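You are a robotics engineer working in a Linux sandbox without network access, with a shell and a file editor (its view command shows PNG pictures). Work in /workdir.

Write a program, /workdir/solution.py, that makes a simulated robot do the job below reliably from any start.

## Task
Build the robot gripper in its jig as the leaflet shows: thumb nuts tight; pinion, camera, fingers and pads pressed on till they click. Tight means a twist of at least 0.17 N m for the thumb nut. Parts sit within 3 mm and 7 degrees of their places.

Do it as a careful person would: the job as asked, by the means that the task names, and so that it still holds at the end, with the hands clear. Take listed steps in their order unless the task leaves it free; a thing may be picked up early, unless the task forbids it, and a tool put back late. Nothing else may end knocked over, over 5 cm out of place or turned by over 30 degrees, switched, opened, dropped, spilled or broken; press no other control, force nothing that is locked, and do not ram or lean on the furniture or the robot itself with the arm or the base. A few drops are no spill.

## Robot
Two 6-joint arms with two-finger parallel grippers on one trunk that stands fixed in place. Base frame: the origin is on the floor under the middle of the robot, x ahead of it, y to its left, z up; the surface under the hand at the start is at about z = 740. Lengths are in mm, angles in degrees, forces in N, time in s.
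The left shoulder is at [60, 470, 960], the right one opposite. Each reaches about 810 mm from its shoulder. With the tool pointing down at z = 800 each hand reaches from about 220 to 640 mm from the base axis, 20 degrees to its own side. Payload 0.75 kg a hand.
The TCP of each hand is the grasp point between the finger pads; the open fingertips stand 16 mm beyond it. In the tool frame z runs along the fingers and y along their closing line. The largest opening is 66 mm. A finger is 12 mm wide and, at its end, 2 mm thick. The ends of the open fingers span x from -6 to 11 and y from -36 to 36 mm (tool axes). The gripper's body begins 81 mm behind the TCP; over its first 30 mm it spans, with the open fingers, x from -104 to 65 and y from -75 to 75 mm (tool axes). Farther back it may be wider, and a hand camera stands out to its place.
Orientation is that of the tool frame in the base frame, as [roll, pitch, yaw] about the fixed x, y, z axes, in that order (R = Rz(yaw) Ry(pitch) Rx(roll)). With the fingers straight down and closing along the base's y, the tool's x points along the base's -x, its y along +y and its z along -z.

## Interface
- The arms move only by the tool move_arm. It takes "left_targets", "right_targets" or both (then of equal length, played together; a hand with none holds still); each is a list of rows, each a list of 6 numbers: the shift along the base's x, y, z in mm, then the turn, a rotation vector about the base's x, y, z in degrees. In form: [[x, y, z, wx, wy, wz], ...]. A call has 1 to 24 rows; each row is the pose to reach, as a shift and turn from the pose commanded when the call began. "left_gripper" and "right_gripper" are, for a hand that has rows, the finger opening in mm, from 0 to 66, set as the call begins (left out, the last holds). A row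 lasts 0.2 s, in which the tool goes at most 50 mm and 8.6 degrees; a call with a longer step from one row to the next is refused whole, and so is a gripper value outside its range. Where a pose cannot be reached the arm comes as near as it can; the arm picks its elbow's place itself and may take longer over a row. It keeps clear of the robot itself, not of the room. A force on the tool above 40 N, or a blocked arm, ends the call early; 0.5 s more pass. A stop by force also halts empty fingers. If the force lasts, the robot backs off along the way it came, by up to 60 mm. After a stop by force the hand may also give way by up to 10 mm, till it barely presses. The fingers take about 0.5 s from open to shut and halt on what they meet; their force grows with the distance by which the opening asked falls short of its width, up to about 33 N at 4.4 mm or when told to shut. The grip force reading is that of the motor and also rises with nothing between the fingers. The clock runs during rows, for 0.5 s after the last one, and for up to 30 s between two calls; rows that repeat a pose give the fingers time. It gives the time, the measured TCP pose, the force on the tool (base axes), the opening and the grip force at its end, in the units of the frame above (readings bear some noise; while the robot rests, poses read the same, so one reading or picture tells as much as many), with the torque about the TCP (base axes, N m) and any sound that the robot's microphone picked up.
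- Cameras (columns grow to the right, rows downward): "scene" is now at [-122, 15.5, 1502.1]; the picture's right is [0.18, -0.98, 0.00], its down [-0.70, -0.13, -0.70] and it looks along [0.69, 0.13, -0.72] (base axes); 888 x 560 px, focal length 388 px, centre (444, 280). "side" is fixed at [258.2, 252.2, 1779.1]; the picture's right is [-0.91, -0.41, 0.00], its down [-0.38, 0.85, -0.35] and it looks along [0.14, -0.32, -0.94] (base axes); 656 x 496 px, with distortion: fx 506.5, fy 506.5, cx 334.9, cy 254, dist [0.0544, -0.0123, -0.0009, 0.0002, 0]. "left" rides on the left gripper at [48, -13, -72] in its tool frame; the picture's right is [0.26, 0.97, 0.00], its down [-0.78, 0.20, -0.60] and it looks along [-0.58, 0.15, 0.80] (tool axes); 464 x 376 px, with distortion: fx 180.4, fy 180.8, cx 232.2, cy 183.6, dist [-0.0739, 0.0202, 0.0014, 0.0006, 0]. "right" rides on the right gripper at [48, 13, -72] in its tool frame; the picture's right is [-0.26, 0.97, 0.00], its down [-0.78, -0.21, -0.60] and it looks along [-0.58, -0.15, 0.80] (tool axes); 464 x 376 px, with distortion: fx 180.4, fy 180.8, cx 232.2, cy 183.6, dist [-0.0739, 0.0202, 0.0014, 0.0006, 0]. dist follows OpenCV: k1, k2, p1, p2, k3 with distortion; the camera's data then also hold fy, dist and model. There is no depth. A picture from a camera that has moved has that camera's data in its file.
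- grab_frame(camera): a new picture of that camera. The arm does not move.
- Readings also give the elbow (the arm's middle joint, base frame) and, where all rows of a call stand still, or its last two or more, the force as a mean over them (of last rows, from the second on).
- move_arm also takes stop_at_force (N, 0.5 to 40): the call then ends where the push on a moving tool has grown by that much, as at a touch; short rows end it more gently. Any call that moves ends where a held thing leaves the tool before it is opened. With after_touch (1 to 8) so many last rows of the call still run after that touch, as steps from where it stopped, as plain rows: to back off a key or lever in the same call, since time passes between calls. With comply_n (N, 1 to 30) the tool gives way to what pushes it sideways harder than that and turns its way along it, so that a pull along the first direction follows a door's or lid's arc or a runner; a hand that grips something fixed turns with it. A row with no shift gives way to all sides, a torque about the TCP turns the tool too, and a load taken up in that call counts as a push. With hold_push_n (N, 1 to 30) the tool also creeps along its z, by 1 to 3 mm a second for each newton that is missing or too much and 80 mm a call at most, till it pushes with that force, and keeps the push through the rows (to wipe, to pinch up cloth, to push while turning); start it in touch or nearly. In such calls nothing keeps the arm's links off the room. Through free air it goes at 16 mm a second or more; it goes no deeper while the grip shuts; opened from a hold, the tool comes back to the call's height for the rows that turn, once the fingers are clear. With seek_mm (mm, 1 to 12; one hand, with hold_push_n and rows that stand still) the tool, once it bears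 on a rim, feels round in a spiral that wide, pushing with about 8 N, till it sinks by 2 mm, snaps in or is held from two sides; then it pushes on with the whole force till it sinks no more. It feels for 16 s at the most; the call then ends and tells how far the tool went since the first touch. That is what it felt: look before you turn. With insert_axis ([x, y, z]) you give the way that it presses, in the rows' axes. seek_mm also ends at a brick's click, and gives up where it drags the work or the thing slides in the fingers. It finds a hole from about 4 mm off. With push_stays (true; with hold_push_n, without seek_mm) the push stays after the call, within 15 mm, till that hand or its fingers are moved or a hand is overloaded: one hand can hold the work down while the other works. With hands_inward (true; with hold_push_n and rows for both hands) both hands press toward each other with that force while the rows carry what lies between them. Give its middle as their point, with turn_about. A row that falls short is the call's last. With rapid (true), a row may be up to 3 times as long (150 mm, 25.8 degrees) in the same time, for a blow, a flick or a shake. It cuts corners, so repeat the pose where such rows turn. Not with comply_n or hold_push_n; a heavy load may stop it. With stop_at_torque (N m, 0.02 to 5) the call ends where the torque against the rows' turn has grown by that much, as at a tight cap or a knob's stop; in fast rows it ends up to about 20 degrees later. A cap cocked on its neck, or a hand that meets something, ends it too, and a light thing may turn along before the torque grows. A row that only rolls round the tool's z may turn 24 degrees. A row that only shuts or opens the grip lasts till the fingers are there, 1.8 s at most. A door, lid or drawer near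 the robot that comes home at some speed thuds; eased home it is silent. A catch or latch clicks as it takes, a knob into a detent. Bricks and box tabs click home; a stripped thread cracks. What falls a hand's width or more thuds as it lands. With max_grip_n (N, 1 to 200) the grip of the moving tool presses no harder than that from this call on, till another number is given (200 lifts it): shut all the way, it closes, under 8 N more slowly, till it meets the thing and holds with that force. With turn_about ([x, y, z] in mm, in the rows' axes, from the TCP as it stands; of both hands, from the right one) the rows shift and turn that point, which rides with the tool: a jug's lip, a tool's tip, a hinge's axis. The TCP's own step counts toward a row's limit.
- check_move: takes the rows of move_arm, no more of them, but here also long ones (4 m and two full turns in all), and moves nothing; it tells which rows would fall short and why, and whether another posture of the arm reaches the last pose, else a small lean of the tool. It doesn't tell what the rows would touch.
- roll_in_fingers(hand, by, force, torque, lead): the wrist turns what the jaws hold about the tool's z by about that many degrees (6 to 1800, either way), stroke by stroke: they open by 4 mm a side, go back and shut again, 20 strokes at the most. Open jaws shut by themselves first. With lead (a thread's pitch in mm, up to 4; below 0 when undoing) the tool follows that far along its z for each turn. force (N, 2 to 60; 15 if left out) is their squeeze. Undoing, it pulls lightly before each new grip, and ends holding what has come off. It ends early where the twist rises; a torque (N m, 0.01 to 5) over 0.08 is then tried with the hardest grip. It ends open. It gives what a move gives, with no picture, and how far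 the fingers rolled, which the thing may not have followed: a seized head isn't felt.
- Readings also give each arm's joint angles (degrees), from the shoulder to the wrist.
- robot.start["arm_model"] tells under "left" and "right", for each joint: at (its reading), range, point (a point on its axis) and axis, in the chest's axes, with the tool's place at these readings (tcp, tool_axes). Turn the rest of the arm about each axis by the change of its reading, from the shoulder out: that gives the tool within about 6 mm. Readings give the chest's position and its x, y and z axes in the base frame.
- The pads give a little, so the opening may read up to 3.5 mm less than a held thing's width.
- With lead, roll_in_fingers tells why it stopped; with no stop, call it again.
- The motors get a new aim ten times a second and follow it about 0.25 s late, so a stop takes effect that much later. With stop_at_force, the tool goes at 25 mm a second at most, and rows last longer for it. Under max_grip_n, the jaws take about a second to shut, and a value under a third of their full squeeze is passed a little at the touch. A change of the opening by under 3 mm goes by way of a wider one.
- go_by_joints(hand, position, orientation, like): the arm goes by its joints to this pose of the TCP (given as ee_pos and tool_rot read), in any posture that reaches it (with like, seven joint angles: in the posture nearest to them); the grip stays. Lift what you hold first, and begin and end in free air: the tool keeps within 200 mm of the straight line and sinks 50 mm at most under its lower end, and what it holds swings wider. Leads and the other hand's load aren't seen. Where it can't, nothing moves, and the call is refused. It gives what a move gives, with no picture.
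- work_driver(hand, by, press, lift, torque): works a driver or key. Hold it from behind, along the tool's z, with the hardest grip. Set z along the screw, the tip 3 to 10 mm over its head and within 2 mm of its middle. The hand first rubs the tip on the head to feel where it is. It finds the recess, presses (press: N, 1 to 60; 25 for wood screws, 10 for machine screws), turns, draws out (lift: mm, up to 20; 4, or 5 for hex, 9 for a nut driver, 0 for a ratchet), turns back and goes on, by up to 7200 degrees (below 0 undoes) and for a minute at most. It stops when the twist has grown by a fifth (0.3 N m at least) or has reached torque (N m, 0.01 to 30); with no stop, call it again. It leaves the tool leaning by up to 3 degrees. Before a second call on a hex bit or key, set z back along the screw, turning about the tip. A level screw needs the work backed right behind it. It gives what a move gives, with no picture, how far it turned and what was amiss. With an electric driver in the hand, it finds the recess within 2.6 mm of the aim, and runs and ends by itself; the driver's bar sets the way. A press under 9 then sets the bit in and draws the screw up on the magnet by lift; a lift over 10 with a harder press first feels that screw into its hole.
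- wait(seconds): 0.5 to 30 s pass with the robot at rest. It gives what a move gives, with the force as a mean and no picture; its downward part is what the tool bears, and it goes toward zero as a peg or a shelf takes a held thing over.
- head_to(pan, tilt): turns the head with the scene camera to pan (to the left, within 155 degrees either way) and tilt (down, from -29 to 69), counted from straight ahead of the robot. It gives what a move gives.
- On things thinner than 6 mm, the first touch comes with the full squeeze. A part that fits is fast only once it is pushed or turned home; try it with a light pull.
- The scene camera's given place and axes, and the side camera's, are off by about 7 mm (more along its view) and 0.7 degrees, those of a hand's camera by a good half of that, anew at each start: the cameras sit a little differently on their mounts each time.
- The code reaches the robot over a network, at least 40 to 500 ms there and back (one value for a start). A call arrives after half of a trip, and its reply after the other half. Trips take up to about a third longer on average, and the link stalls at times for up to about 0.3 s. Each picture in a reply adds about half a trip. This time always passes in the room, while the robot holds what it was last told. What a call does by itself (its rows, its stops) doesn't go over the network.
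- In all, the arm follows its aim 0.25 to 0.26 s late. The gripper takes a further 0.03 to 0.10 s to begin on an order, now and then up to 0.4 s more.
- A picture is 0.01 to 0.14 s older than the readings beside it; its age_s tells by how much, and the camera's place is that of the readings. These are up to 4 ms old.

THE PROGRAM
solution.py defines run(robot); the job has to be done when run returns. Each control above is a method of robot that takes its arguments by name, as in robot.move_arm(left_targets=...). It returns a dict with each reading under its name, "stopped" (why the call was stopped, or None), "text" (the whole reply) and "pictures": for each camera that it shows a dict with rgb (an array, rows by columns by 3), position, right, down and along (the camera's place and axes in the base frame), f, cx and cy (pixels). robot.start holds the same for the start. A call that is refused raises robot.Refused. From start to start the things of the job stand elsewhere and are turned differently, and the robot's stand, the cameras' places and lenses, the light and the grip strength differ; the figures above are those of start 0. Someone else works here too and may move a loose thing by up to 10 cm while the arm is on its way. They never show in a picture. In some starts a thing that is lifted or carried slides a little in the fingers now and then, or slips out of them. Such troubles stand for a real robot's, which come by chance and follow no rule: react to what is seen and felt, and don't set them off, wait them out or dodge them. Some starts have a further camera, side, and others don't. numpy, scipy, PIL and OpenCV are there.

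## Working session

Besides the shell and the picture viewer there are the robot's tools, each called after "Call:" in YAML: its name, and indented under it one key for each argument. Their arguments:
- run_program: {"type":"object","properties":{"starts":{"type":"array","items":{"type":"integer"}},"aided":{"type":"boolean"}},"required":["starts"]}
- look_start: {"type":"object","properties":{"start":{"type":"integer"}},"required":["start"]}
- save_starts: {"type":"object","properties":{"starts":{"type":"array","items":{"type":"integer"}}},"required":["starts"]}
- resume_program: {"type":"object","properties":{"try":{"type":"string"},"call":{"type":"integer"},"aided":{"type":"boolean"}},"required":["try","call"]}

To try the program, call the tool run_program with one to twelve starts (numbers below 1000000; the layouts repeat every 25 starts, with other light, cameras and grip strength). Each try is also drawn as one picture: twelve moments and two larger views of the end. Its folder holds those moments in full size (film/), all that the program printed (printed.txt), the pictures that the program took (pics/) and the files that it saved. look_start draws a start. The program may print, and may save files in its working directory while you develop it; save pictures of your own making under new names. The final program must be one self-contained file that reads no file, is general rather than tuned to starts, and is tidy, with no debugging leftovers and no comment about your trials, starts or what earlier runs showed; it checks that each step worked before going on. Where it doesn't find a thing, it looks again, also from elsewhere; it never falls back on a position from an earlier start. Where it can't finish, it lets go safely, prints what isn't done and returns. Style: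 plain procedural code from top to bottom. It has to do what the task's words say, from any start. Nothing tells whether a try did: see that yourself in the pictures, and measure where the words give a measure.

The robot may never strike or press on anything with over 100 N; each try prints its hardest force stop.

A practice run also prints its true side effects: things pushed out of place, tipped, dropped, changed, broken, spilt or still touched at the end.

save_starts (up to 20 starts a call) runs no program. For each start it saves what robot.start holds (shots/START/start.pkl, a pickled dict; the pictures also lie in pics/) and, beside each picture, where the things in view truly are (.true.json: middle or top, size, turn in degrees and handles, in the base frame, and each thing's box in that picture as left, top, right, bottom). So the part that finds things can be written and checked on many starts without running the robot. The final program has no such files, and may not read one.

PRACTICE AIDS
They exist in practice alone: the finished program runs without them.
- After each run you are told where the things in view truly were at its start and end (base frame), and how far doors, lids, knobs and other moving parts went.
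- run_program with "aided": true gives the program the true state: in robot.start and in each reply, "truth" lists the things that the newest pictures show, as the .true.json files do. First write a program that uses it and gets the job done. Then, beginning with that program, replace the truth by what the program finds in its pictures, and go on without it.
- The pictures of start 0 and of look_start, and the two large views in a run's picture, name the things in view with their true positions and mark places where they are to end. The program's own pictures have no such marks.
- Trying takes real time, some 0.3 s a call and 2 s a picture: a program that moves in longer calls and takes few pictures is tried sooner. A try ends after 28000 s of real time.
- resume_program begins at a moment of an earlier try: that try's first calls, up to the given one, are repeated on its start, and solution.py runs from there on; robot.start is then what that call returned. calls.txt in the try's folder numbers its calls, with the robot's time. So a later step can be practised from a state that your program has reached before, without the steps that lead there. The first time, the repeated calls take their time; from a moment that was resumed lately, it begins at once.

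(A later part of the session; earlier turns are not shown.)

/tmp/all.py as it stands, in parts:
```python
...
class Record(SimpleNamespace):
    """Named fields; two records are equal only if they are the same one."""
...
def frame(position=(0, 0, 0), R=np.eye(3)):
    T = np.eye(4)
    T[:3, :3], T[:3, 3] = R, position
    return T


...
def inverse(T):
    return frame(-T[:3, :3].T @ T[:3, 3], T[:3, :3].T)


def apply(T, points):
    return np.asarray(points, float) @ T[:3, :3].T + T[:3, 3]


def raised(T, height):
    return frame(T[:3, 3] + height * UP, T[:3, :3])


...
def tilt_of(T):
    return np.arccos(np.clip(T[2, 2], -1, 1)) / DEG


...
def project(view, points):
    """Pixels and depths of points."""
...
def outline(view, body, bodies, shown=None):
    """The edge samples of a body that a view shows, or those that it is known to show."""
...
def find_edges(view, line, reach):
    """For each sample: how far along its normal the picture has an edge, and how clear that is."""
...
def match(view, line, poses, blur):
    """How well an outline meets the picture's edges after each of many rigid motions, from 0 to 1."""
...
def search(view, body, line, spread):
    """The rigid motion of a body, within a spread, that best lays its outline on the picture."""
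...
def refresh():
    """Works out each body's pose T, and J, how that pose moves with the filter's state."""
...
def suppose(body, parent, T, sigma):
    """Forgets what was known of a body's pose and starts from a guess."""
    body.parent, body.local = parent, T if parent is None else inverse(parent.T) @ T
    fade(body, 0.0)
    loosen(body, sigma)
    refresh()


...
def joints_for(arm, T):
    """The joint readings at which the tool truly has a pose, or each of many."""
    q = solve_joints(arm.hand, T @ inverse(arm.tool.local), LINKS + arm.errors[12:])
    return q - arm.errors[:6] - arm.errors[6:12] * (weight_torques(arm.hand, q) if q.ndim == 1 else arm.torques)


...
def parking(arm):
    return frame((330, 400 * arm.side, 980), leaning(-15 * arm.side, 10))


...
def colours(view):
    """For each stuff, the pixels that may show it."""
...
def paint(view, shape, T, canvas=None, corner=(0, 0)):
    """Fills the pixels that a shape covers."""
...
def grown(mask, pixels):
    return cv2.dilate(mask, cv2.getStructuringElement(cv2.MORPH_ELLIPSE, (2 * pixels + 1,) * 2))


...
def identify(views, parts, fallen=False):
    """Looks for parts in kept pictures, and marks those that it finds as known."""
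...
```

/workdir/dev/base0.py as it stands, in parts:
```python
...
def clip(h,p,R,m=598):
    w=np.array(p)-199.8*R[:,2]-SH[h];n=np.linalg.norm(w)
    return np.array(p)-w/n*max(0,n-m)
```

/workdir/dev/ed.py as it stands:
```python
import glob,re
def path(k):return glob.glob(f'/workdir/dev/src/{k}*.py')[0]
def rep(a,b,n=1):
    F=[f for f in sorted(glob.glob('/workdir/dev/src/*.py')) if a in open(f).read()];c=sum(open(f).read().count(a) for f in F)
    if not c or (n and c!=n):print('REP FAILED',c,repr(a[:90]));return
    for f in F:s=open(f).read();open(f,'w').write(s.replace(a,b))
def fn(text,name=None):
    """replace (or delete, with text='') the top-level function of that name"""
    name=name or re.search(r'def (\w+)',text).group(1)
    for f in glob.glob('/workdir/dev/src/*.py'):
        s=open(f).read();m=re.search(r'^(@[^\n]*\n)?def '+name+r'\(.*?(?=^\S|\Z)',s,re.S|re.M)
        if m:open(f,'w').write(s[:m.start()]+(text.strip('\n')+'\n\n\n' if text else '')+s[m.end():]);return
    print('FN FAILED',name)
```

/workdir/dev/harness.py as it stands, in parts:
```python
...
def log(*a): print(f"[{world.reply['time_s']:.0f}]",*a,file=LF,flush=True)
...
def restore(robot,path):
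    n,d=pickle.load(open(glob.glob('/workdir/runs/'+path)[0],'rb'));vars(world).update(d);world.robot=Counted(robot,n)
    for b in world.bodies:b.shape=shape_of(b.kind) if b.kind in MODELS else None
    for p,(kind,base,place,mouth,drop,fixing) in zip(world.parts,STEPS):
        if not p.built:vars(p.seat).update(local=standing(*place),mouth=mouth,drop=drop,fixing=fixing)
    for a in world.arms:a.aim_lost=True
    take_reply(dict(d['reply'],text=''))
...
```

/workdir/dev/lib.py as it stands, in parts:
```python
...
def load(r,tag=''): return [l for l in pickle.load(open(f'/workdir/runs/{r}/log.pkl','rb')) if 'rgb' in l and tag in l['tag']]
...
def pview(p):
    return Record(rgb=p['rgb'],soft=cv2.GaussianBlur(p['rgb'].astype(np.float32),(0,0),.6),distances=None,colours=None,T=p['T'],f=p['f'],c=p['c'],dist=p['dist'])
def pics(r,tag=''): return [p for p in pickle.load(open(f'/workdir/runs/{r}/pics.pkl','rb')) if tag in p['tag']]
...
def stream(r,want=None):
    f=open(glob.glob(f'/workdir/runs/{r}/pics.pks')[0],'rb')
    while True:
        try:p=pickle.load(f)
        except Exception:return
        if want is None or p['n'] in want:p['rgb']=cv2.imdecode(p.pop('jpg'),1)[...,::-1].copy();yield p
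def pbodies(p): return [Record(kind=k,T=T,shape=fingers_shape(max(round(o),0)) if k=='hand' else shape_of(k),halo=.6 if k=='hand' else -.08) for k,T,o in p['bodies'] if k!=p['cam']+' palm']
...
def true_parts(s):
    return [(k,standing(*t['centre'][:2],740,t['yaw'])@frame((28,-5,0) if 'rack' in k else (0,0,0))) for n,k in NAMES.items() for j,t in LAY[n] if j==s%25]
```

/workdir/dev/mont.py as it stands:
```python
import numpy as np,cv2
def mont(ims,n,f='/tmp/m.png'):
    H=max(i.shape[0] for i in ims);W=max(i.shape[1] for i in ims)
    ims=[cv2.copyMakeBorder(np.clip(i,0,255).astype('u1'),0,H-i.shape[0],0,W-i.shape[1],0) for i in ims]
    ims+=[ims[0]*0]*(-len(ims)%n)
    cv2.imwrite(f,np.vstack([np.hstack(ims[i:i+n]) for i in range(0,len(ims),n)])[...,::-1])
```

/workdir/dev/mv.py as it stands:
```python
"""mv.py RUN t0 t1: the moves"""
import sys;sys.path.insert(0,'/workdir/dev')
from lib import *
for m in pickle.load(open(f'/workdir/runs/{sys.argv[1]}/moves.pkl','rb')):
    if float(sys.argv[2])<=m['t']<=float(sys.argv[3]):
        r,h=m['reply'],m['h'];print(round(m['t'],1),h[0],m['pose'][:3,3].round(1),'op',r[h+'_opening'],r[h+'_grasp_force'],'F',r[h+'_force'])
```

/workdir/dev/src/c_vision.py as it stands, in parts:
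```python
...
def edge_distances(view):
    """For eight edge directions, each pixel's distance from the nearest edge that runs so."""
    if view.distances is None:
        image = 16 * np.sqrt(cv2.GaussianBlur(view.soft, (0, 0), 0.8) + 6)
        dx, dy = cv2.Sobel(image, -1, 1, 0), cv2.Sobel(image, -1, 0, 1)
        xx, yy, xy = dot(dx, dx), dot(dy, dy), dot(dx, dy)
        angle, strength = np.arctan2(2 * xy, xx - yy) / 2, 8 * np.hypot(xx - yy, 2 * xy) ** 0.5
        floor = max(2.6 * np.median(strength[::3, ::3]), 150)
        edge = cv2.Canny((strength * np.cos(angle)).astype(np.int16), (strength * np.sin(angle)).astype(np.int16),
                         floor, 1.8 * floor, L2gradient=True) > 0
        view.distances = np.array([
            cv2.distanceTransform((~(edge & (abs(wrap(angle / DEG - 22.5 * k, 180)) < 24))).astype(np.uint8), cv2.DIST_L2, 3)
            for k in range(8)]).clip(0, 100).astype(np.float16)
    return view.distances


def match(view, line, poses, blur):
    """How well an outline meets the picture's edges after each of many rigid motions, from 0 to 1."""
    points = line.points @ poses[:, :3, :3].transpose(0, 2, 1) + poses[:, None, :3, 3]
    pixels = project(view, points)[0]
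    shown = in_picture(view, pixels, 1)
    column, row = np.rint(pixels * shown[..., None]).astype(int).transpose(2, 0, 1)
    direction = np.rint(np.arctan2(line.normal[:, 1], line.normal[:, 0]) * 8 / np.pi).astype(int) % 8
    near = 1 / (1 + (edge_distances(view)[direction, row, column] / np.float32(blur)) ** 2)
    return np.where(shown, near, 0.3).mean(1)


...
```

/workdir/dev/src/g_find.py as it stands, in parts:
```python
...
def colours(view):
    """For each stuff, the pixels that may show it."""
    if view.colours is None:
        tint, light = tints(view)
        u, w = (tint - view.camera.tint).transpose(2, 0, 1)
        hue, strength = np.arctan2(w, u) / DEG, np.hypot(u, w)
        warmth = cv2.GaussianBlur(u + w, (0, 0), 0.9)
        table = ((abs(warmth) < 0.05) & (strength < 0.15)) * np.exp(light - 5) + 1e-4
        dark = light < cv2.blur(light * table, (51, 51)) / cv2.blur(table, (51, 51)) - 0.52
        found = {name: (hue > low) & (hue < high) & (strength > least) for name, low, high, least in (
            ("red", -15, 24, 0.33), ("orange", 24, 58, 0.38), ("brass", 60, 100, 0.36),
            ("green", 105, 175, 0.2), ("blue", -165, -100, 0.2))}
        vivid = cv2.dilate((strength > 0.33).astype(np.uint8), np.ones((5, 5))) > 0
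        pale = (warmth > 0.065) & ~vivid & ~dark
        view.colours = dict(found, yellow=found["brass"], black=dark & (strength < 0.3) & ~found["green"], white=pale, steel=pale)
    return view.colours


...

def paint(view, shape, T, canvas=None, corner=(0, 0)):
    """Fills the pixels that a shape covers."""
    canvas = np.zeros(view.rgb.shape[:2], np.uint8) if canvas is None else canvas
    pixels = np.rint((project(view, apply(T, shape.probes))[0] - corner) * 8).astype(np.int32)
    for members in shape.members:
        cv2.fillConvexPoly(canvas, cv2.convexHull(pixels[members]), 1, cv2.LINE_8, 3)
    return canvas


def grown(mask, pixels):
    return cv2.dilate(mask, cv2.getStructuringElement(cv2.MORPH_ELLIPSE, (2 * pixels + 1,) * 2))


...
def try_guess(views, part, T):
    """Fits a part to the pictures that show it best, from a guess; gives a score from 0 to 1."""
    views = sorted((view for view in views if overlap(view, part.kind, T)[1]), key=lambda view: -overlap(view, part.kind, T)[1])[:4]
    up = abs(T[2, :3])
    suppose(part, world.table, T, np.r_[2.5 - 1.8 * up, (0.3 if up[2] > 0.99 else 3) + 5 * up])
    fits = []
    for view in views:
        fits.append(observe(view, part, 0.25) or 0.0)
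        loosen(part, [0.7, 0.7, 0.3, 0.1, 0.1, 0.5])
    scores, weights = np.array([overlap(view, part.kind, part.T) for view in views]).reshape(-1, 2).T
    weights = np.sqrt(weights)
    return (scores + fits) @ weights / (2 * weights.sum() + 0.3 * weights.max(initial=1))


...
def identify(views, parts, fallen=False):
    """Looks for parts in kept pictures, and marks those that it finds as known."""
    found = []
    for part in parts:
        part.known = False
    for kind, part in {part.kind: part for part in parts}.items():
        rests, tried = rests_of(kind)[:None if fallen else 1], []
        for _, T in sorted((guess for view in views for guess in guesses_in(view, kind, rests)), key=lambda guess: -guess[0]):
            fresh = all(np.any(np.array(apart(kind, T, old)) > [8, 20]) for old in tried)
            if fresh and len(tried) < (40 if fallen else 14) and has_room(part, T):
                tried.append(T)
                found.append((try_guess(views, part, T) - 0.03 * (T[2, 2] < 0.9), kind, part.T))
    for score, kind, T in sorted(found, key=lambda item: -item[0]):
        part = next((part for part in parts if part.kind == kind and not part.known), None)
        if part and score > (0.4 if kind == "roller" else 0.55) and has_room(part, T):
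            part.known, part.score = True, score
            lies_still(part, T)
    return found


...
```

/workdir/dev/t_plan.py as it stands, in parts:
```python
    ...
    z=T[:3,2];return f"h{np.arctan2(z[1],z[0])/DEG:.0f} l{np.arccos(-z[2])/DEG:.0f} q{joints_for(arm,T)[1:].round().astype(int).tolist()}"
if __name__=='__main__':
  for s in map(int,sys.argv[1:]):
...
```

View /tmp/m.png

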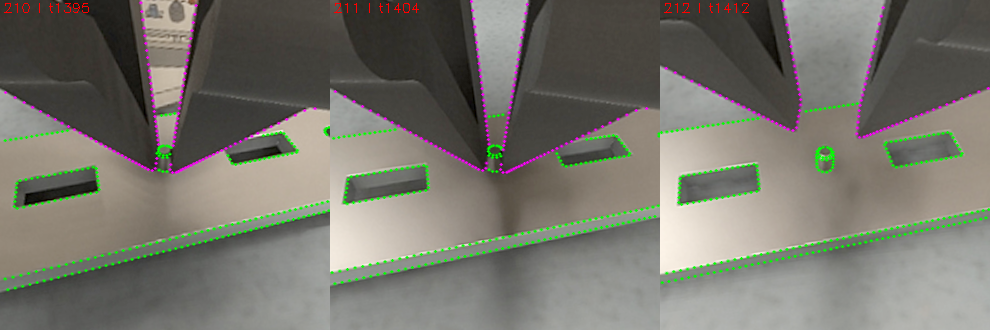

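```bash
cd /workdir; dev/lg 028_start7 1330 1665 | grep -v "over\|lowered\|CHECK\|in hand\|left at\|PART"; dev/lg 028_start7 1650 1665 obs | head -8; grep twist runs/028_start0/log.txt | tail -12 | cut -c1-110
```

```text
[1356] land [ 0.1 -0.07 -3.63 0.07 -0.16 0.1 ]
[1358] before 0.5 [ 0.3 -0.1 1.56 -0.15 -0.29 0.1 ] 0.0 [2.5, -1.6, 6.7]
[1358] SOUND heard: snap
[1359] before 2 [ 0.3 -0.26 0.67 -0.11 -0.3 0.07] 0.0 [-9.9, 11.4, 4.5]
[1360] slide 1.11
[1362] slide 1.46
[1363] slide 1.28
[1364] slide 1.17
[1371] SEATED blue finger 0.8 [ 0.03 0.04 0.41 -0.02 -0.13 0.25] free 0.84 [ 0.42 -0. 0.72 -0.05 -0.72 0.25] []
[1392] hop right 22 lean 48 True [ 41. 36. 118. -123. 30. 151.] [ 54. 61. 44. -47. 55. 77.]
[1428] land [-1.5 -0.23 -7.62 -0.74 0.56 0.41]
[1430] before 0.5 [-0.3 0.09 0.9 -0.39 0.39 0.5 ] 0.0 [-3.7, -3.3, 3.4]
[1431] before 2 [ 0.3 -0.06 0.22 -0.19 0.16 0.45] 0.0 [-5.6, -6.1, 4.7]
[1431] SOUND heard: snap
[1433] before 4 [ 0.9 0.38 -1.14 -0.56 0. 0.52] 0.0 [-9.6, -14.1, 8.8]
[1441] SEATED orange finger 0.8 [-0.27 0.35 -0.34 -0.06 -0.12 0.52] free 0.84 [-0.17 0.39 -0.4 0.01 -0.25 0.61] [(556, 0, 847, -89)]
[1460] hop right 16 lean 16 False [25. 59. 52. 0. 54. 4.] [ 46. 51. 68. 15. 51. -50.]
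[1500] hop left 16 lean 24 True [ -48. 53. 66. -25. 43. -124.] [-45. 49. 49. 17. 64. 128.]
[1561] land [ 0.2 0.6 0.6 0.62 -0.47 -0.37]
[1563] land [-0.5 -1.84 -3.35 0.59 -0.54 -0.2 ]
[1563] SOUND heard: snap
[1565] before 0.5 [-0.1 -1.62 0.38 0.22 -0.68 -0.15] 0.0 [6.1, -5.7, 6.7]
[1572] SEATED blue pad 0.8 [-0.23 -0.2 0.07 0.08 -0.19 -0.12] free 0.86 [-0.02 -0.12 0.16 0.35 -0.94 -0.05] []
[1596] hop right 16 lean 48 True [ 30. 40. 108. -134. 21. -30.] [ 54. 58. 42. -45. 58. -108.]
[1639] land [-1.1 0.3 -4.69 -0.49 -0. 0.27]
[1641] before 0.5 [-1.5 0.32 1.28 -0.18 -0.12 0.06] 0.0 [0.9, 1.9, 3.5]
[1641] SOUND heard: snap
[1643] before 2 [-1.5 -0.71 -0.01 -0.4 -0.3 0.25] 0.0 [-0.8, -0.8, 3.6]
[1644] slide 1.52
[1650] SEATED orange pad 0.4 [-0.49 0.26 -0.47 -0.07 -0.09 -0.23] free 0.79 [-1.56 0.62 1.04 -1.33 -1.61 0.91] []
[1664] cpu 92
[1650] obs 282 r housing 0.1 [ 0. -0. 0. -0. 0. 0.]
[1650] obs 281 l housing 0.7 [-0.02 0.02 -0.02 0.01 0. 0.01]
[1650] obs 282 r orange finger 0.5 [-0.21 -0.44 -0.01 -0.04 -0.06 0.01]
[1650] obs 281 l orange finger 0.9 [ 0.58 0.11 -0.05 0.03 0.18 -0.12]
[1650] obs 282 r orange pad 0.7 [ 1.46 1.48 1.47 -1.6 1.13 0.81]
[1650] obs 281 l orange pad 0.8 [-0.7 0.52 -0.7 -0.11 0.27 0.12]
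[1650] obs 282 r orange pad 0.7 [ 0.82 1.15 -1. -1.91 1.55 0.58]
[1650] obs 281 l orange pad 0.5 [-0.38 0.3 -1.38 -0.67 0.37 0.08]
[4087]   twist 10 30 op 23.2 8.7 lag [-0.01 -0.33  0.18 -0.24  0.18 -0.49] 0.015 [0.07, -0.22, 0.13] [-11.9, -
[4109]   twist 10 30 op 23.2 8.1 lag [-0.07 -0.13 -0.12 -0.2   0.35 -0.31] 0.059 [0.14, -0.13, 0.17] [-12.7, -
[4132]   twist 10 30 op 23.2 8.0 lag [ 0.17 -0.4   0.6  -0.24 -0.19 -0.24] 0.048 [0.16, -0.24, 0.21] [-14.0, -
[4154]   twist 10 30 op 23.2 9.4 lag [ 0.08 -0.4   0.59 -0.14 -0.28 -0.53] 0.083 [0.1, -0.22, 0.21] [-13.5, -1
[4176]   twist 10 30 op 23.2 7.8 lag [-0.04 -0.68  0.88 -0.11 -0.39 -0.46] 0.064 [0.15, -0.08, 0.16] [-12.1, -
[4199]   twist 10 30 op 23.2 8.0 lag [ 0.08 -0.21  0.24 -0.05  0.03 -0.87] 0.094 [0.11, -0.18, 0.21] [-12.6, -
[4221]   twist 10 30 op 23.2 10.1 lag [ 0.22 -0.57  0.78 -0.25 -0.26 -0.59] 0.157 [0.11, -0.17, 0.27] [-13.2, 
[4243]   twist 14 30 op 23.2 13.3 lag [ 0.14 -0.2  -0.01 -0.04  0.35 -0.84] 0.137 [0.12, -0.16, 0.25] [-12.8, 
[4265]   twist 18 30 op 23.2 16.7 lag [ 0.26 -0.7   1.03  0.11 -0.42 -0.87] 0.151 [0.15, -0.01, 0.22] [-11.5, 
[4287]   twist 22 30 op 23.2 19.4 lag [ 0.09 -0.58  0.79  0.01 -0.45 -1.06] 0.202 [0.0, -0.13, 0.25] [-12.5, -
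[4308]   twist 26 30 op 22.7 23.2 lag [ 0.02 -0.75  1.11 -0.18 -0.76 -1.5 ] 0.268 [-0.02, -0.11, 0.3] [-10.8, 
[4329]   twist 30 30 op 22.4 32.7 lag [ 0.21 -0.52  0.8  -0.2  -0.39 -2.14] 0.381 [-0.11, -0.1, 0.37] [-13.4, 
```

```bash
cd /workdir; python dev/mv.py 028_start7 1640 1652; python dev/v.py 028_start7 "" 0 279 280 282
```

```text
1641.0 r [542.1  -1.9 876.6] op 15.2 23.0 F [0.9, 1.9, 3.5]
1642.6 r [542.9  -2.5 875.3] op 15.2 23.2 F [-0.8, -0.8, 3.6]
1643.5 r [543.   -2.3 877.3] op 15.2 22.8 F [-10.0, -14.9, -2.0]
1645.5 r [543.5  -2.4 875.7] op 15.2 22.5 F [6.4, 12.2, -2.2]
1646.5 r [543.5  -2.4 875.7] op 15.2 23.0 F [0.6, 1.8, -1.3]
1648.2 r [544.2  -2.6 876.6] op 22.2 0.1 F [-1.9, -2.0, -1.1]
1650.3 r [544.5  -1.8 905.2] op 22.2 0.0 F [2.4, 2.7, -7.0]
```

View /tmp/m.png

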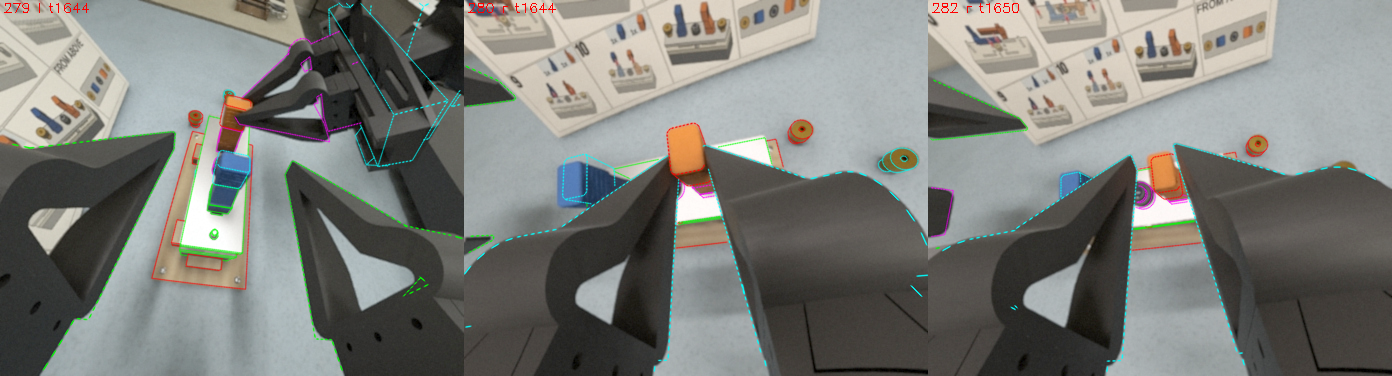

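```bash
cd /workdir; cat > /tmp/a.py <<'E'
import sys;sys.path.insert(0,'/workdir/dev')
from lib import *
def shifts(run,n0):
  for p in stream(run,range(n0,900)):
    B=pbodies(p);v=pview(p);H=[b for b in B if b.kind=='housing'][0];out=[]
    for col,s in (('blue',-1),('orange',1)):
        G=[b for b in B if col in b.kind and abs(apply(inverse(H.T),b.T[:3,3])-[38*s,0,{'r':48.1,'f':69,'p':109}[b.kind.split()[1][0]]]).max()<5]
        if not G:out.append('');continue
        b=G[-1];T0=b.T.copy();R=[]
        for dx in np.arange(-10,10.1,.5):
            b.T=T0@frame((dx,0,0));l=outline(v,b,B)
            if l.length.sum()<60:continue
            w=abs(np.einsum('i,nij,nj->n',T0[:3,0],l.slopes,l.normal))*l.length
            f,c=find_edges(v,l,2);R.append(((np.sqrt(c)*np.exp(-f*f))@w/w.sum(),abs(apply(inverse(H.T),b.T[:3,3])[0])+4.7*('pad' in b.kind),w.sum()))
        b.T=T0
        out.append(f'{max(R)[1]:.1f}' if R and max(R)[0]>.55 and max(R)[2]>50 else '-')
    if set(out)-{'','-'}:print(f"{p['t']:.0f}{p['cam'][0]}:{p['tag'].split()[-1][:3]}",'/'.join(out),end='  ')
    if p['t']>float(sys.argv[2]):break
shifts(sys.argv[1],120)
E
python /tmp/a.py 028_start7 2000; echo; echo;  python /tmp/a.py 028_start0 1700
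```

```text
712l:rac 37.8/  712r:rac 38.8/  716l:rac 37.9/  716r:rac 38.4/  723l:rac 38.0/38.3  723r:rac 38.0/37.5  729l:rac 37.9/  729r:rac 37.9/  782r:spa -/37.4  830r:spa 38.4/36.4  830l:spa 37.4/36.9  834r:spa 37.9/36.4  834l:spa 37.4/-  845r:spa 38.4/36.4  845l:spa 37.4/-  904l:spa 38.4/35.9  904r:spa 37.9/36.9  908l:spa 37.9/36.4  908r:spa 38.4/36.4  913l:spa 37.4/36.9  913r:spa 37.9/-  926l:spa 37.4/36.4  937r:rol -/36.9  978r:rol -/35.4  982r:rol -/35.6  993r:rol -/35.5  1050l:rol -/36.5  1050r:rol 38.8/36.0  1055l:rol 37.8/36.0  1055r:rol 38.8/36.0  1060l:rol -/35.9  1060r:rol 38.4/35.9  1073l:rol -/35.8  1073r:rol -/35.8  1162r:cov -/38.1  1162l:cov -/38.6  1213r:cam -/38.6  1217r:cam -/38.6  1230r:cam 36.7/38.6  1360l:fin 37.9/-  1371r:fin 35.1/-  1371l:fin 37.6/-  1398r:fin -/38.1  1400r:fin -/38.6  1420l:fin 37.7/-  1420r:fin 38.7/38.1  1424l:fin 38.7/-  1424r:fin 38.7/38.3  1434l:fin -/37.3  1434r:fin -/36.2  1441l:fin 39.2/-  1441r:fin -/36.2  1549r:pad -/35.0  1549l:pad -/36.5  1553r:pad -/35.5  1553l:pad -/37.0  1558r:pad -/36.0  1558l:pad -/37.0  1566l:pad 38.2/36.5  1572l:pad -/37.0  1629l:pad 39.5/-  1634l:pad 39.5/-  1634r:pad 39.5/-  1644l:pad 39.5/-  1650l:pad 39.5/-  1650r:pad 39.5/-  

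784l:rac 38.7/  789l:rac 39.0/  789r:rac 40.0/  794l:rac 39.4/  794r:rac 39.9/  802r:rac -/38.0  808l:rac 39.1/37.8  808r:rac -/36.8  862r:spa -/37.4  874r:spa -/38.4  951l:spa 37.0/37.4  951r:spa -/37.4  955l:spa 36.5/36.9  955r:spa -/36.9  960l:spa 36.5/37.4  960r:spa -/37.4  972l:spa 37.0/36.9  972r:spa -/36.9  977l:spa 37.0/36.9  977r:spa -/37.4  989l:spa 37.0/37.4  989r:spa -/37.4  1014r:rol -/35.4  1043l:rol 35.5/-  1058l:rol 37.0/-  1064l:rol 36.6/-  1087l:rol 36.9/-  1128r:rol -/35.4  1197l:rol 36.5/-  1201l:rol 35.4/-  1201r:rol 37.4/-  1213l:rol 39.5/-  1213r:rol 39.5/-  1253l:cov 38.9/-  1261l:cov 38.9/-  1290l:cov 38.9/-  1445l:cov 41.4/-  1515r:cov -/33.0  1564r:cam -/33.0  1629r:nut 41.4/-  1676l:nut 40.9/36.0  1697l:nut -/36.0  1743l:nut 41.4/35.5  
```

```bash
cd /workdir; cat > /tmp/a.py <<'E'
import sys,re,glob,collections
num=lambda l:[float(x) for x in re.findall(r'-?\d+\.?\d*',l[l.index('[',3):])]
D=collections.defaultdict(list)
for d in sorted(glob.glob('/workdir/runs/028*')):
    for l in open(d+'/log.txt'):
        if '] PART' in l:kind=re.search(r'PART ([a-z ]+) ',l).group(1).split()[-1]
        if 'before 0.5' in l:cur=[];D[kind].append(cur);cur.append(f's{num(l)[6]:.0f}:')
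        if '  before' in l:cur.append(f'{num(l)[2]-num(l)[6]:.1f} ')
        if 'SEATED' in l:cur.append('f'+'/'.join(re.findall(r' (0\.\d+) \[',l)).replace('0.','.'))
for k,L in D.items():print(k,' | '.join(''.join(c).replace('s0:','') for c in L))
E
python /tmp/a.py; grep -h "nut at\|nut seen\|nut started" runs/028_start{0,18}/log.txt | sed -E 's/  +/ /g' | cut -c1-60 | head -20
```

```text
battery s6:-1.1 f.95/.95 | s6:-1.0 f.99/.99 | s4:-2.6 f.97/.97 | s4:0.6 f.94/.94 | s6:-1.5 f.99/.99 | s6:1.3 0.2 f.94/.94 | s12:-2.3 f.95/.95
controller s4:0.7 f.89/.89 | s4:-1.6 f.79/.79 | s6:-0.1 f.83/.83 | s4:-1.0 f.89/.89 | s6:1.6 0.0 f.9/.92 | s6:0.8 f.85/.86 | s6:-1.2 f.9/.91
servo s6:-0.9 f.62/.74 | s6:0.3 f.66/.69 | s6:0.1 f.71/.66 | s8:-1.0 f.67/.67 | s6:1.0 f.73/.74 | s6:-1.2 f.66/.65 | s8:-0.6 f.73/.72
deck 5.6 1.4 0.0 f.79/.79 | 0.2 f.83/.83 | 0.2 f.83/.84 | 4.9 4.8 4.7 f.63/.78 | 0.8 f.86/.86 | 0.8 f.78/.78 | 0.6 f.84/.84
pinion 1.8 0.7 f.69/.75 | 0.2 0.0 -0.8 f.56/.6 | 0.7 0.0 f.64/.67 | 0.7 0.4 f.78/.81 | 0.3 -0.7 f.71/.78 | 1.0 -0.0 f.86/.84
rack 4.3 4.0 3.6 f.71/.79 | -0.8 f.83/.84 | 0.2 f.81/.81 | 4.4 4.2 3.8 f.47/.54 | 0.2 f.76/.8 | 0.6 f.92/.93 | 3.8 -0.5 f.8/.84 | 1.1 f.86/.89 | 0.1 f.79/.79 | -0.1 f.84/.84 | 0.2 f.79/.86 | -0.4 f.87/.86
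spacer 0.1 f.89/.89 | 0.4 f.87/.88 | -0.2 f.88/.9 | 0.2 f.92/.92 | -0.2 f.84/.85 | 0.6 f.89/.89 | -0.2 f.85/.86 | -0.5 f.88/.88 | 0.8 f.85/.86 | -0.1 f.87/.86 | 1.7 1.9 1.6 f.88/.88 | 2.2 1.2 0.8 f.87/.87
roller s6:-1.0 f.9/.9 | 0.2 f.83/.86 | s6:0.2 f.61/.7 | s6:-3.3 f.81/.81 | s6:-0.1 f.78/.78 | s6:-1.0 f.9/.9 | s6:-1.4 f.81/.82 | s4:-3.0 f.91/.91 | s6:-2.9 f.92/.93 | s4:-1.5 f.92/.92
cover 9.8 9.7 9.7 f.83/.83 | 1.1 f.86/.86 | 7.2 7.5 7.2 f.38/.75 | -0.2 f.83/.83
camera 0.5 f.85/.86 | 0.2 f.9/.91 | 0.8 -0.3 f.88/.88
finger 1.6 0.7 f.85/.84 | 0.9 0.2 -1.1 f.84/.84
pad 0.4 f.86/.86 | 1.3 -0.0 f.49/.79
[1648] nut at [ 4.54 0.82 10.64 2.26 -0.81 -0.92]
[1649] nut at [ 5.24 1.3 10.54 2.96 -0.79 -1.48]
[1649] nut seen [ 3.48 -0.66 10.49 -3.86 2.08 -1.4 ] [(687.0
[1661] nut started [ 2.19 1.88 11.62 -1.86 3.85 -65.17]
[2950] nut at [-0.87 -0.51 6.31 -0.07 -0.27 -0.48]
[2952] nut at [-0.07 0.31 6.05 0.02 -0.59 -0.56]
[2952] nut seen [-0.6 0.76 5.9 -0.11 -0.53 -0.49] [(687.0, -
[2961] nut started [ -0.06 -0.91 6.28 -0.58 -0.58 -24.7 ]
[3705] nut at [ 4.34 3.44 8.1 1.25 -1.14 -0.34]
[3707] nut at [ 4.3 3.38 8.02 1.42 -1.08 -0.74]
[3707] nut seen [ -0.36 0.07 8.85 -13.05 7.73 -0.85] [(557.0
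[3723] nut started [ -3.69 1.94 5.69 -2.26 17.31 -103.68]
[1680] nut at [-0.83 0.32 6.38 -0.05 -0. 0.09]
[1682] nut at [-0.55 0.55 6.39 -0.12 -0.13 0.12]
[1682] nut seen [-0.67 0.56 6.08 -0.18 -0.09 -0.02] [(594.0,
[1695] nut started [ 1.07 1.03 6.4 0.09 -0.89 -79.8 ]
[2583] nut at [ 4.32 0.62 6.85 1.6 -0.95 0.27]
[2585] nut at [ 4.62 0.83 6.76 1.7 -1. 0.23]
[2585] nut seen [ -0.33 -1.3 8.59 -13.89 5.34 0.53] [(556.0,
[2598] nut started [ 0.95 1.48 7.88 -8.29 13.68 -70.68]
```

```bash
cd /workdir; cat > /tmp/a.py <<'E'
import sys,re;sys.path.insert(0,'/workdir/dev')
from lib import *
for d in sorted(glob.glob('/workdir/runs/028*')):
    s=int(d.split('start')[-1]);n,W=pickle.load(open(d+'/cp_0.pkl','rb'));out=[];k=0
    for l in open(d+'/log.txt'):
        if 'CHECKPOINT' in l:k=int(l.split()[2]);first=True
        m=re.match(r'\[(\d+)\] PART ([a-z ]+) ([\d.]+) \[(.*?)\]',l)
        if m and first:
            first=False;e=np.linalg.norm(np.array(m.group(4).split(),float)-W['parts'][k].T[:3,3])
            if e>8:out.append((m.group(2),round(e),W['parts'][k].known))
    print(s,out,[l.split()[4:6] for l in open(d+'/log.txt') if 'obs - s' in l])
E
python /tmp/a.py; python - <<'E'
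import sys;sys.path.insert(0,'/workdir/dev')
from lib import *
N=[str(p['n']) for p in stream('028_start0',range(170,230)) if 1070<p['t']<1089 or 1148<p['t']<1163]
os.system('python dev/v.py 028_start0 roller 0 '+' '.join(N[-5:]))
E
```

```text
0 [('roller', 155, False)] [['jig', '0.92'], ['housing', '0.96']]
13 [('orange rack', 65, True)] [['jig', '0.91'], ['housing', '0.96']]
18 [] [['jig', '0.93'], ['housing', '0.96']]
2 [] [['jig', '0.93'], ['housing', '0.95']]
4 [] [['jig', '0.93'], ['housing', '0.96']]
5 [('cover', 17, True)] [['jig', '0.93'], ['housing', '0.96']]
7 [('orange rack', 63, True)] [['jig', '0.93'], ['housing', '0.98']]
9 [] [['jig', '0.91'], ['housing', '0.97']]
```

View /tmp/m.png

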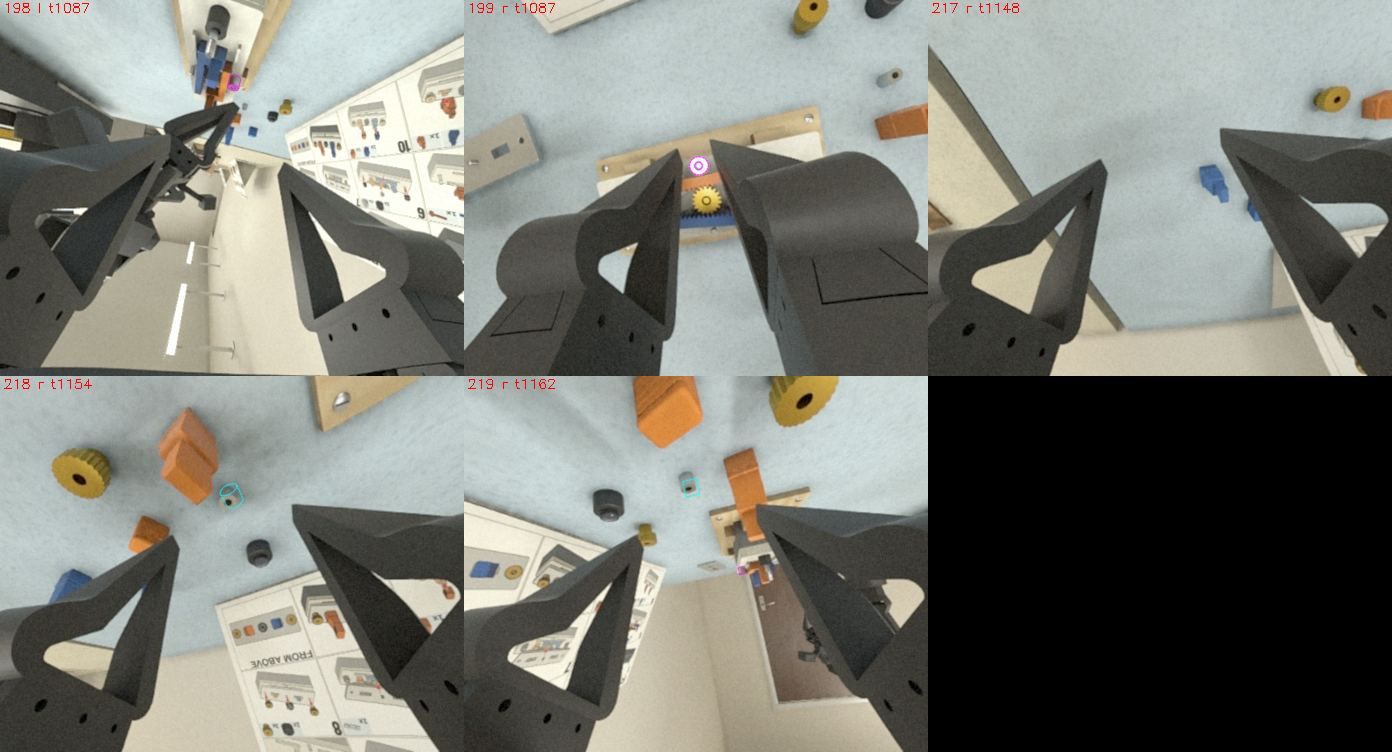

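```bash
cd /workdir/dev; cat > t_find.py <<'E'
"""t_find.py RUNS kind fallen : identify() on recorded close views and surveys"""
import sys,re,os;sys.path.insert(0,'/workdir/dev');os.chdir('/tmp')
from harness import *
def views_of(run,ns):
    V=[]
    for p in stream(run,ns):
        v=pview(p);v.camera=Record(T=v.T,J=0,parent=world.table,tint=world.arms[p['cam']=='right'].camera.tint);c=None
        for b in pbodies(p):
            if b.shape.solids[0][0]=='robot' and project(v,apply(b.T,b.shape.middle))[1]>20:c=paint(v,b.shape,b.T,c)
        v.open=1-grown(c,3);v.n=p['n'];V.append(v)
    return V
def cases(pat,kind):
    for d in sorted(glob.glob(f'/workdir/runs/{pat}*')):
        run=d.split('/')[-1];f=open(d+'/pics.pks','rb');ts=[]
        try:
            while True:ts.append(pickle.load(f)['t'])
        except EOFError:ts=np.array(ts)
        for l in open(d+'/log.txt'):
            if 'CHECKPOINT' in l:
                k=int(l.split()[2]);first=True
                if k==0:n=np.searchsorted(ts,float(l[1:l.index(']')])+.6);sv=list(range(n-18,n))
            m=re.match(r'\[(\d+)\] PART ([a-z ]+) ',l)
            if m and first and kind in m.group(2):
                first=False;n=np.searchsorted(ts,int(m.group(1))+.6);yield run,k,[n-2,n-1]
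                if sv and os.environ.get('SV'):yield run,-k,sv;sv=None
if __name__=='__main__':
  for run,k,ns in cases(sys.argv[1],sys.argv[2]):
    restore(Record(start=None,Refused=None),f'{run}/cp_{max(k,0)}.pkl');p=world.parts[abs(k)]
    for a in world.arms:a.q=joints_for(a,raised(parking(a),200))
    refresh();P=[q for q in world.parts if q.kind==p.kind] if k<0 else [p]
    F=identify(views_of(run,ns),P,int(sys.argv[3]));s=int(run.split('start')[1])
    TR=[apply(T,p.shape.middle)[:2] for kk,T in true_parts(s) if kk==p.kind];G={}
    for sc,_,T in F:
        e=[np.linalg.norm(apply(T,p.shape.middle)[:2]-t) for t in TR];key=(f'T{np.argmin(e)}' if min(e,default=0)<16 else 'false')+('lying' if tilt_of(T)>20 else '')
        G[key]=max(G.get(key,0),sc)
    print(s,k,*[f'{a}:{b:.2f}' for a,b in sorted(G.items())],end=' | ')
E
SV=1 python t_find.py 028 roller 1
```

```text
0 1 T0:0.84 T0lying:0.75 falselying:0.18 | 0 -1 T0:0.85 T0lying:0.79 falselying:0.29 | 0 9 T1:0.59 T1lying:0.44 | 0 10 T0:0.45 T0lying:0.36 | 13 1 T0:0.84 T0lying:0.78 falselying:0.21 | 13 -1 T0:0.85 T0lying:0.79 falselying:0.37 | 13 9 T1:0.65 T1lying:0.49 | 18 1 T0:0.80 T0lying:0.75 falselying:0.19 | 18 -1 T0:0.75 T0lying:0.71 falselying:0.41 | 18 9 T0:0.58 T0lying:0.40 | 18 10 T1:0.58 T1lying:0.45 | 4 1 T0:0.77 T0lying:0.74 falselying:0.22 | 4 -1 T0:0.82 T0lying:0.75 falselying:0.21 | 5 1 T0:0.83 T0lying:0.77 falselying:0.18 | 5 -1 T0:0.84 T0lying:0.78 falselying:0.26 | 5 9 T1:0.60 T1lying:0.44 | 5 10 T0:0.60 T0lying:0.48 falselying:0.21 | 7 1 T0:0.78 T0lying:0.73 falselying:0.23 | 7 -1 T0:0.77 T0lying:0.69 falselying:0.25 | 7 9 T0:0.59 T0lying:0.40 | 7 10 T1:0.59 T1lying:0.40 false:0.30 falselying:0.30 | 9 1 T0:0.83 T0lying:0.77 falselying:0.23 | 9 -1 T0:0.83 T0lying:0.71 falselying:0.22 | 9 9 T0:0.60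 T0lying:0.45 | 9 10 T1:0.61 T1lying:0.47 | 
```

```bash
cd /workdir/dev; sed -i "s/first and kind in m.group(2)/first and kind in ('',m.group(2).split()[-1])/" t_find.py; cat > /tmp/a.py <<'E'
import sys;sys.path.insert(0,'/workdir/dev')
from t_find import *
ims=[]
for run,k,ns in cases('028','roller'):
    restore(Record(start=None,Refused=None),f'{run}/cp_{k}.pkl');p=world.parts[k];V=views_of(run,ns);identify(V,[p],0)
    for v in V:
        x,y=project(v,apply(p.T,p.shape.middle))[0].astype(int);w=np.s_[y-24:y+24,x-24:x+24];C=colours(v)
        m=np.dstack([C['steel'],C['black'],C['black']*0])[w].astype('u1')*255
        ims.append(cv2.resize(np.vstack([v.rgb[w],m]),None,fx=2.6,fy=2.6,interpolation=cv2.INTER_CUBIC))
mont(ims,11)
E
python /tmp/a.py
```

```text
(no output)
```

View /tmp/m.png

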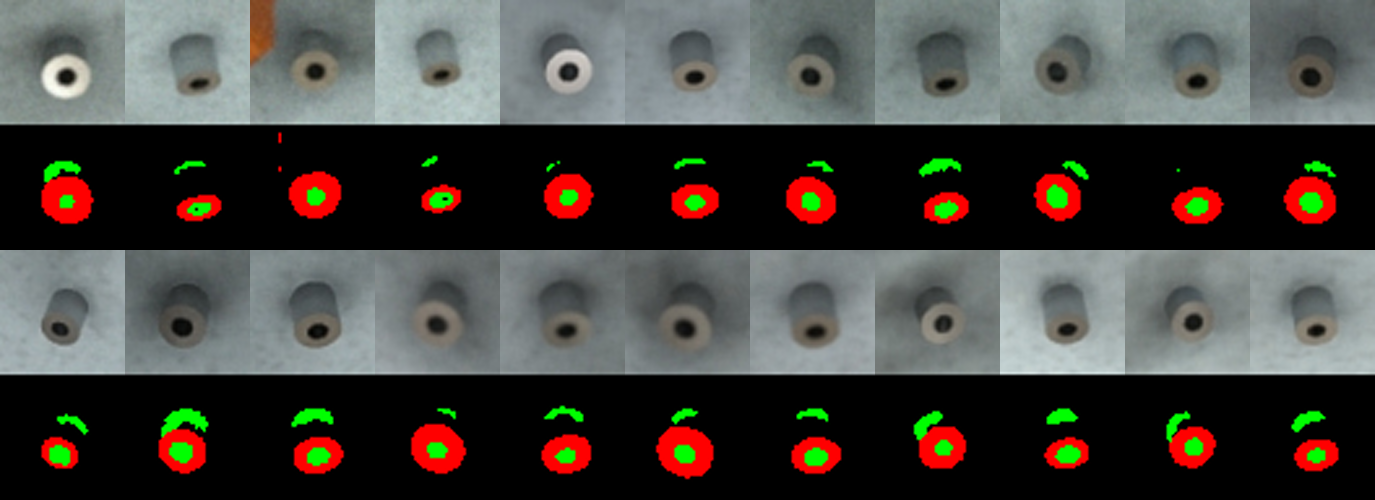

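```bash
cd /workdir/dev; cat > /tmp/e.py <<'E'
from ed import *
# --- finder
rep('''        view.colours = dict(found, yellow=found["brass"], black=dark & (strength < 0.3) & ~found["green"], white=pale, steel=pale)''',
'''        bores = dark & (cv2.blur(pale.astype(np.float32), (15, 15)) > 0.3)
        view.colours = dict(found, yellow=found["brass"], black=dark & (strength < 0.3) & ~found["green"],
                            white=pale, steel=pale | bores)''')
fn('''
def paint(view, shape, T, canvas=None, corner=(0, 0)):
    """Fills the pixels that a shape covers. Of steel only the top counts, as its sides mirror the table."""
    canvas = np.zeros(view.rgb.shape[:2], np.uint8) if canvas is None else canvas
    points = apply(T, shape.probes)
    if shape.solids[0][0] == "steel":
        points[:, 2] = np.maximum(points[:, 2], points[shape.members[0], 2].max() - 2)
    pixels = np.rint((project(view, points)[0] - corner) * 8).astype(np.int32)
    for members in shape.members:
        cv2.fillConvexPoly(canvas, cv2.convexHull(pixels[members]), 1, cv2.LINE_8, 3)
    return canvas
''')
rep('''    suppose(part, world.table, T, np.r_[2.5 - 1.8 * up, (0.3 if up[2] > 0.99 else 3) + 5 * up])''',
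'''    sideways = np.maximum(np.ptp(part.shape.corners, axis=0) / 14, 2.5)
    suppose(part, world.table, T, np.r_[sideways * (1 - up) + 0.7 * up, (0.3 if up[2] > 0.99 else 3) + 5 * up])''')
rep('''score > (0.4 if kind == "roller" else 0.55)''','score > 0.55')
rep('''            for k in range(8)]).clip(0, 100).astype(np.float16)''','''            for k in range(8)]).clip(0, 31)
        view.distances = np.rint(8 * distances).astype(np.uint8)''')
rep('''        view.distances = np.array([
''','''        distances = np.array([
''')
rep("each pixel's distance from the nearest edge that runs so.","each pixel's distance from the nearest edge that runs so, in eighths.")
rep("/ np.float32(blur)) ** 2)","/ np.float32(8 * blur)) ** 2)")
E
python /tmp/e.py 2>&1 || PYTHONPATH=$PYTHONPATH:. python /tmp/e.py; cat > e <<'E'
#!/bin/bash
# e <<EOF : run an edit script
cd /workdir/dev; (echo "import sys;sys.path.insert(0,'.');from ed import *"; cat) | python -
E
chmod +x e; SV=1 python t_find.py 028 roller 1; echo;  SV=1 python t_find.py 028 cover 0
```

```text
Traceback (most recent call last):
  File "/tmp/e.py", line 1, in <module>
    from ed import *
ModuleNotFoundError: No module named 'ed'
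0 9 T1:0.72 T1lying:0.57 false:0.26 falselying:0.15 | 0 -9 T0:0.38 T0lying:0.30 T1:0.69 T1lying:0.59 false:0.29 falselying:0.25 | 0 10 T0:0.62 T0lying:0.55 | 13 9 T1:0.84 T1lying:0.62 | 13 -9 T0:0.74 T0lying:0.65 T1:0.80 T1lying:0.69 false:0.30 falselying:0.34 | 18 9 T0:0.76 T0lying:0.54 falselying:0.28 | 18 -9 T0:0.79 T0lying:0.69 T1:0.65 T1lying:0.53 false:0.15 falselying:0.27 | 18 10 T1:0.75 T1lying:0.60 | 5 9 T1:0.76 T1lying:0.62 | 5 -9 T0:0.71 T0lying:0.62 T1:0.69 T1lying:0.60 false:0.19 falselying:0.29 | 5 10 T0:0.79 T0lying:0.65 | 7 9 T0:0.78 T0lying:0.60 | 7 -9 T0:0.76 T0lying:0.56 T1:0.66 T1lying:0.65 false:0.23 falselying:0.21 | 7 10 T1:0.76 T1lying:0.63 false:0.42 falselying:0.10 | 9 9 T0:0.79 T0lying:0.59 falselying:0.12 | 9 -9 T0:0.67 T0lying:0.53 T1:0.62 T1lying:0.51 | 9 10 T1:0.79 T1lying:0.62 | 
0 11 T0:0.74 | 0 -11 T0:0.81 | 18 11 T0:0.74 false:0.21 | 18 -11 T0:0.82 | 5 11 T0:0.80 false:0.75 | 5 -11 T0:0.80 false:0.35 | 7 11 T0:0.76 | 7 -11 T0:0.81 false:0.61 | 9 11 T0:0.79 false:0.47 | 9 -11 T0:0.83 false:0.27 | 
```

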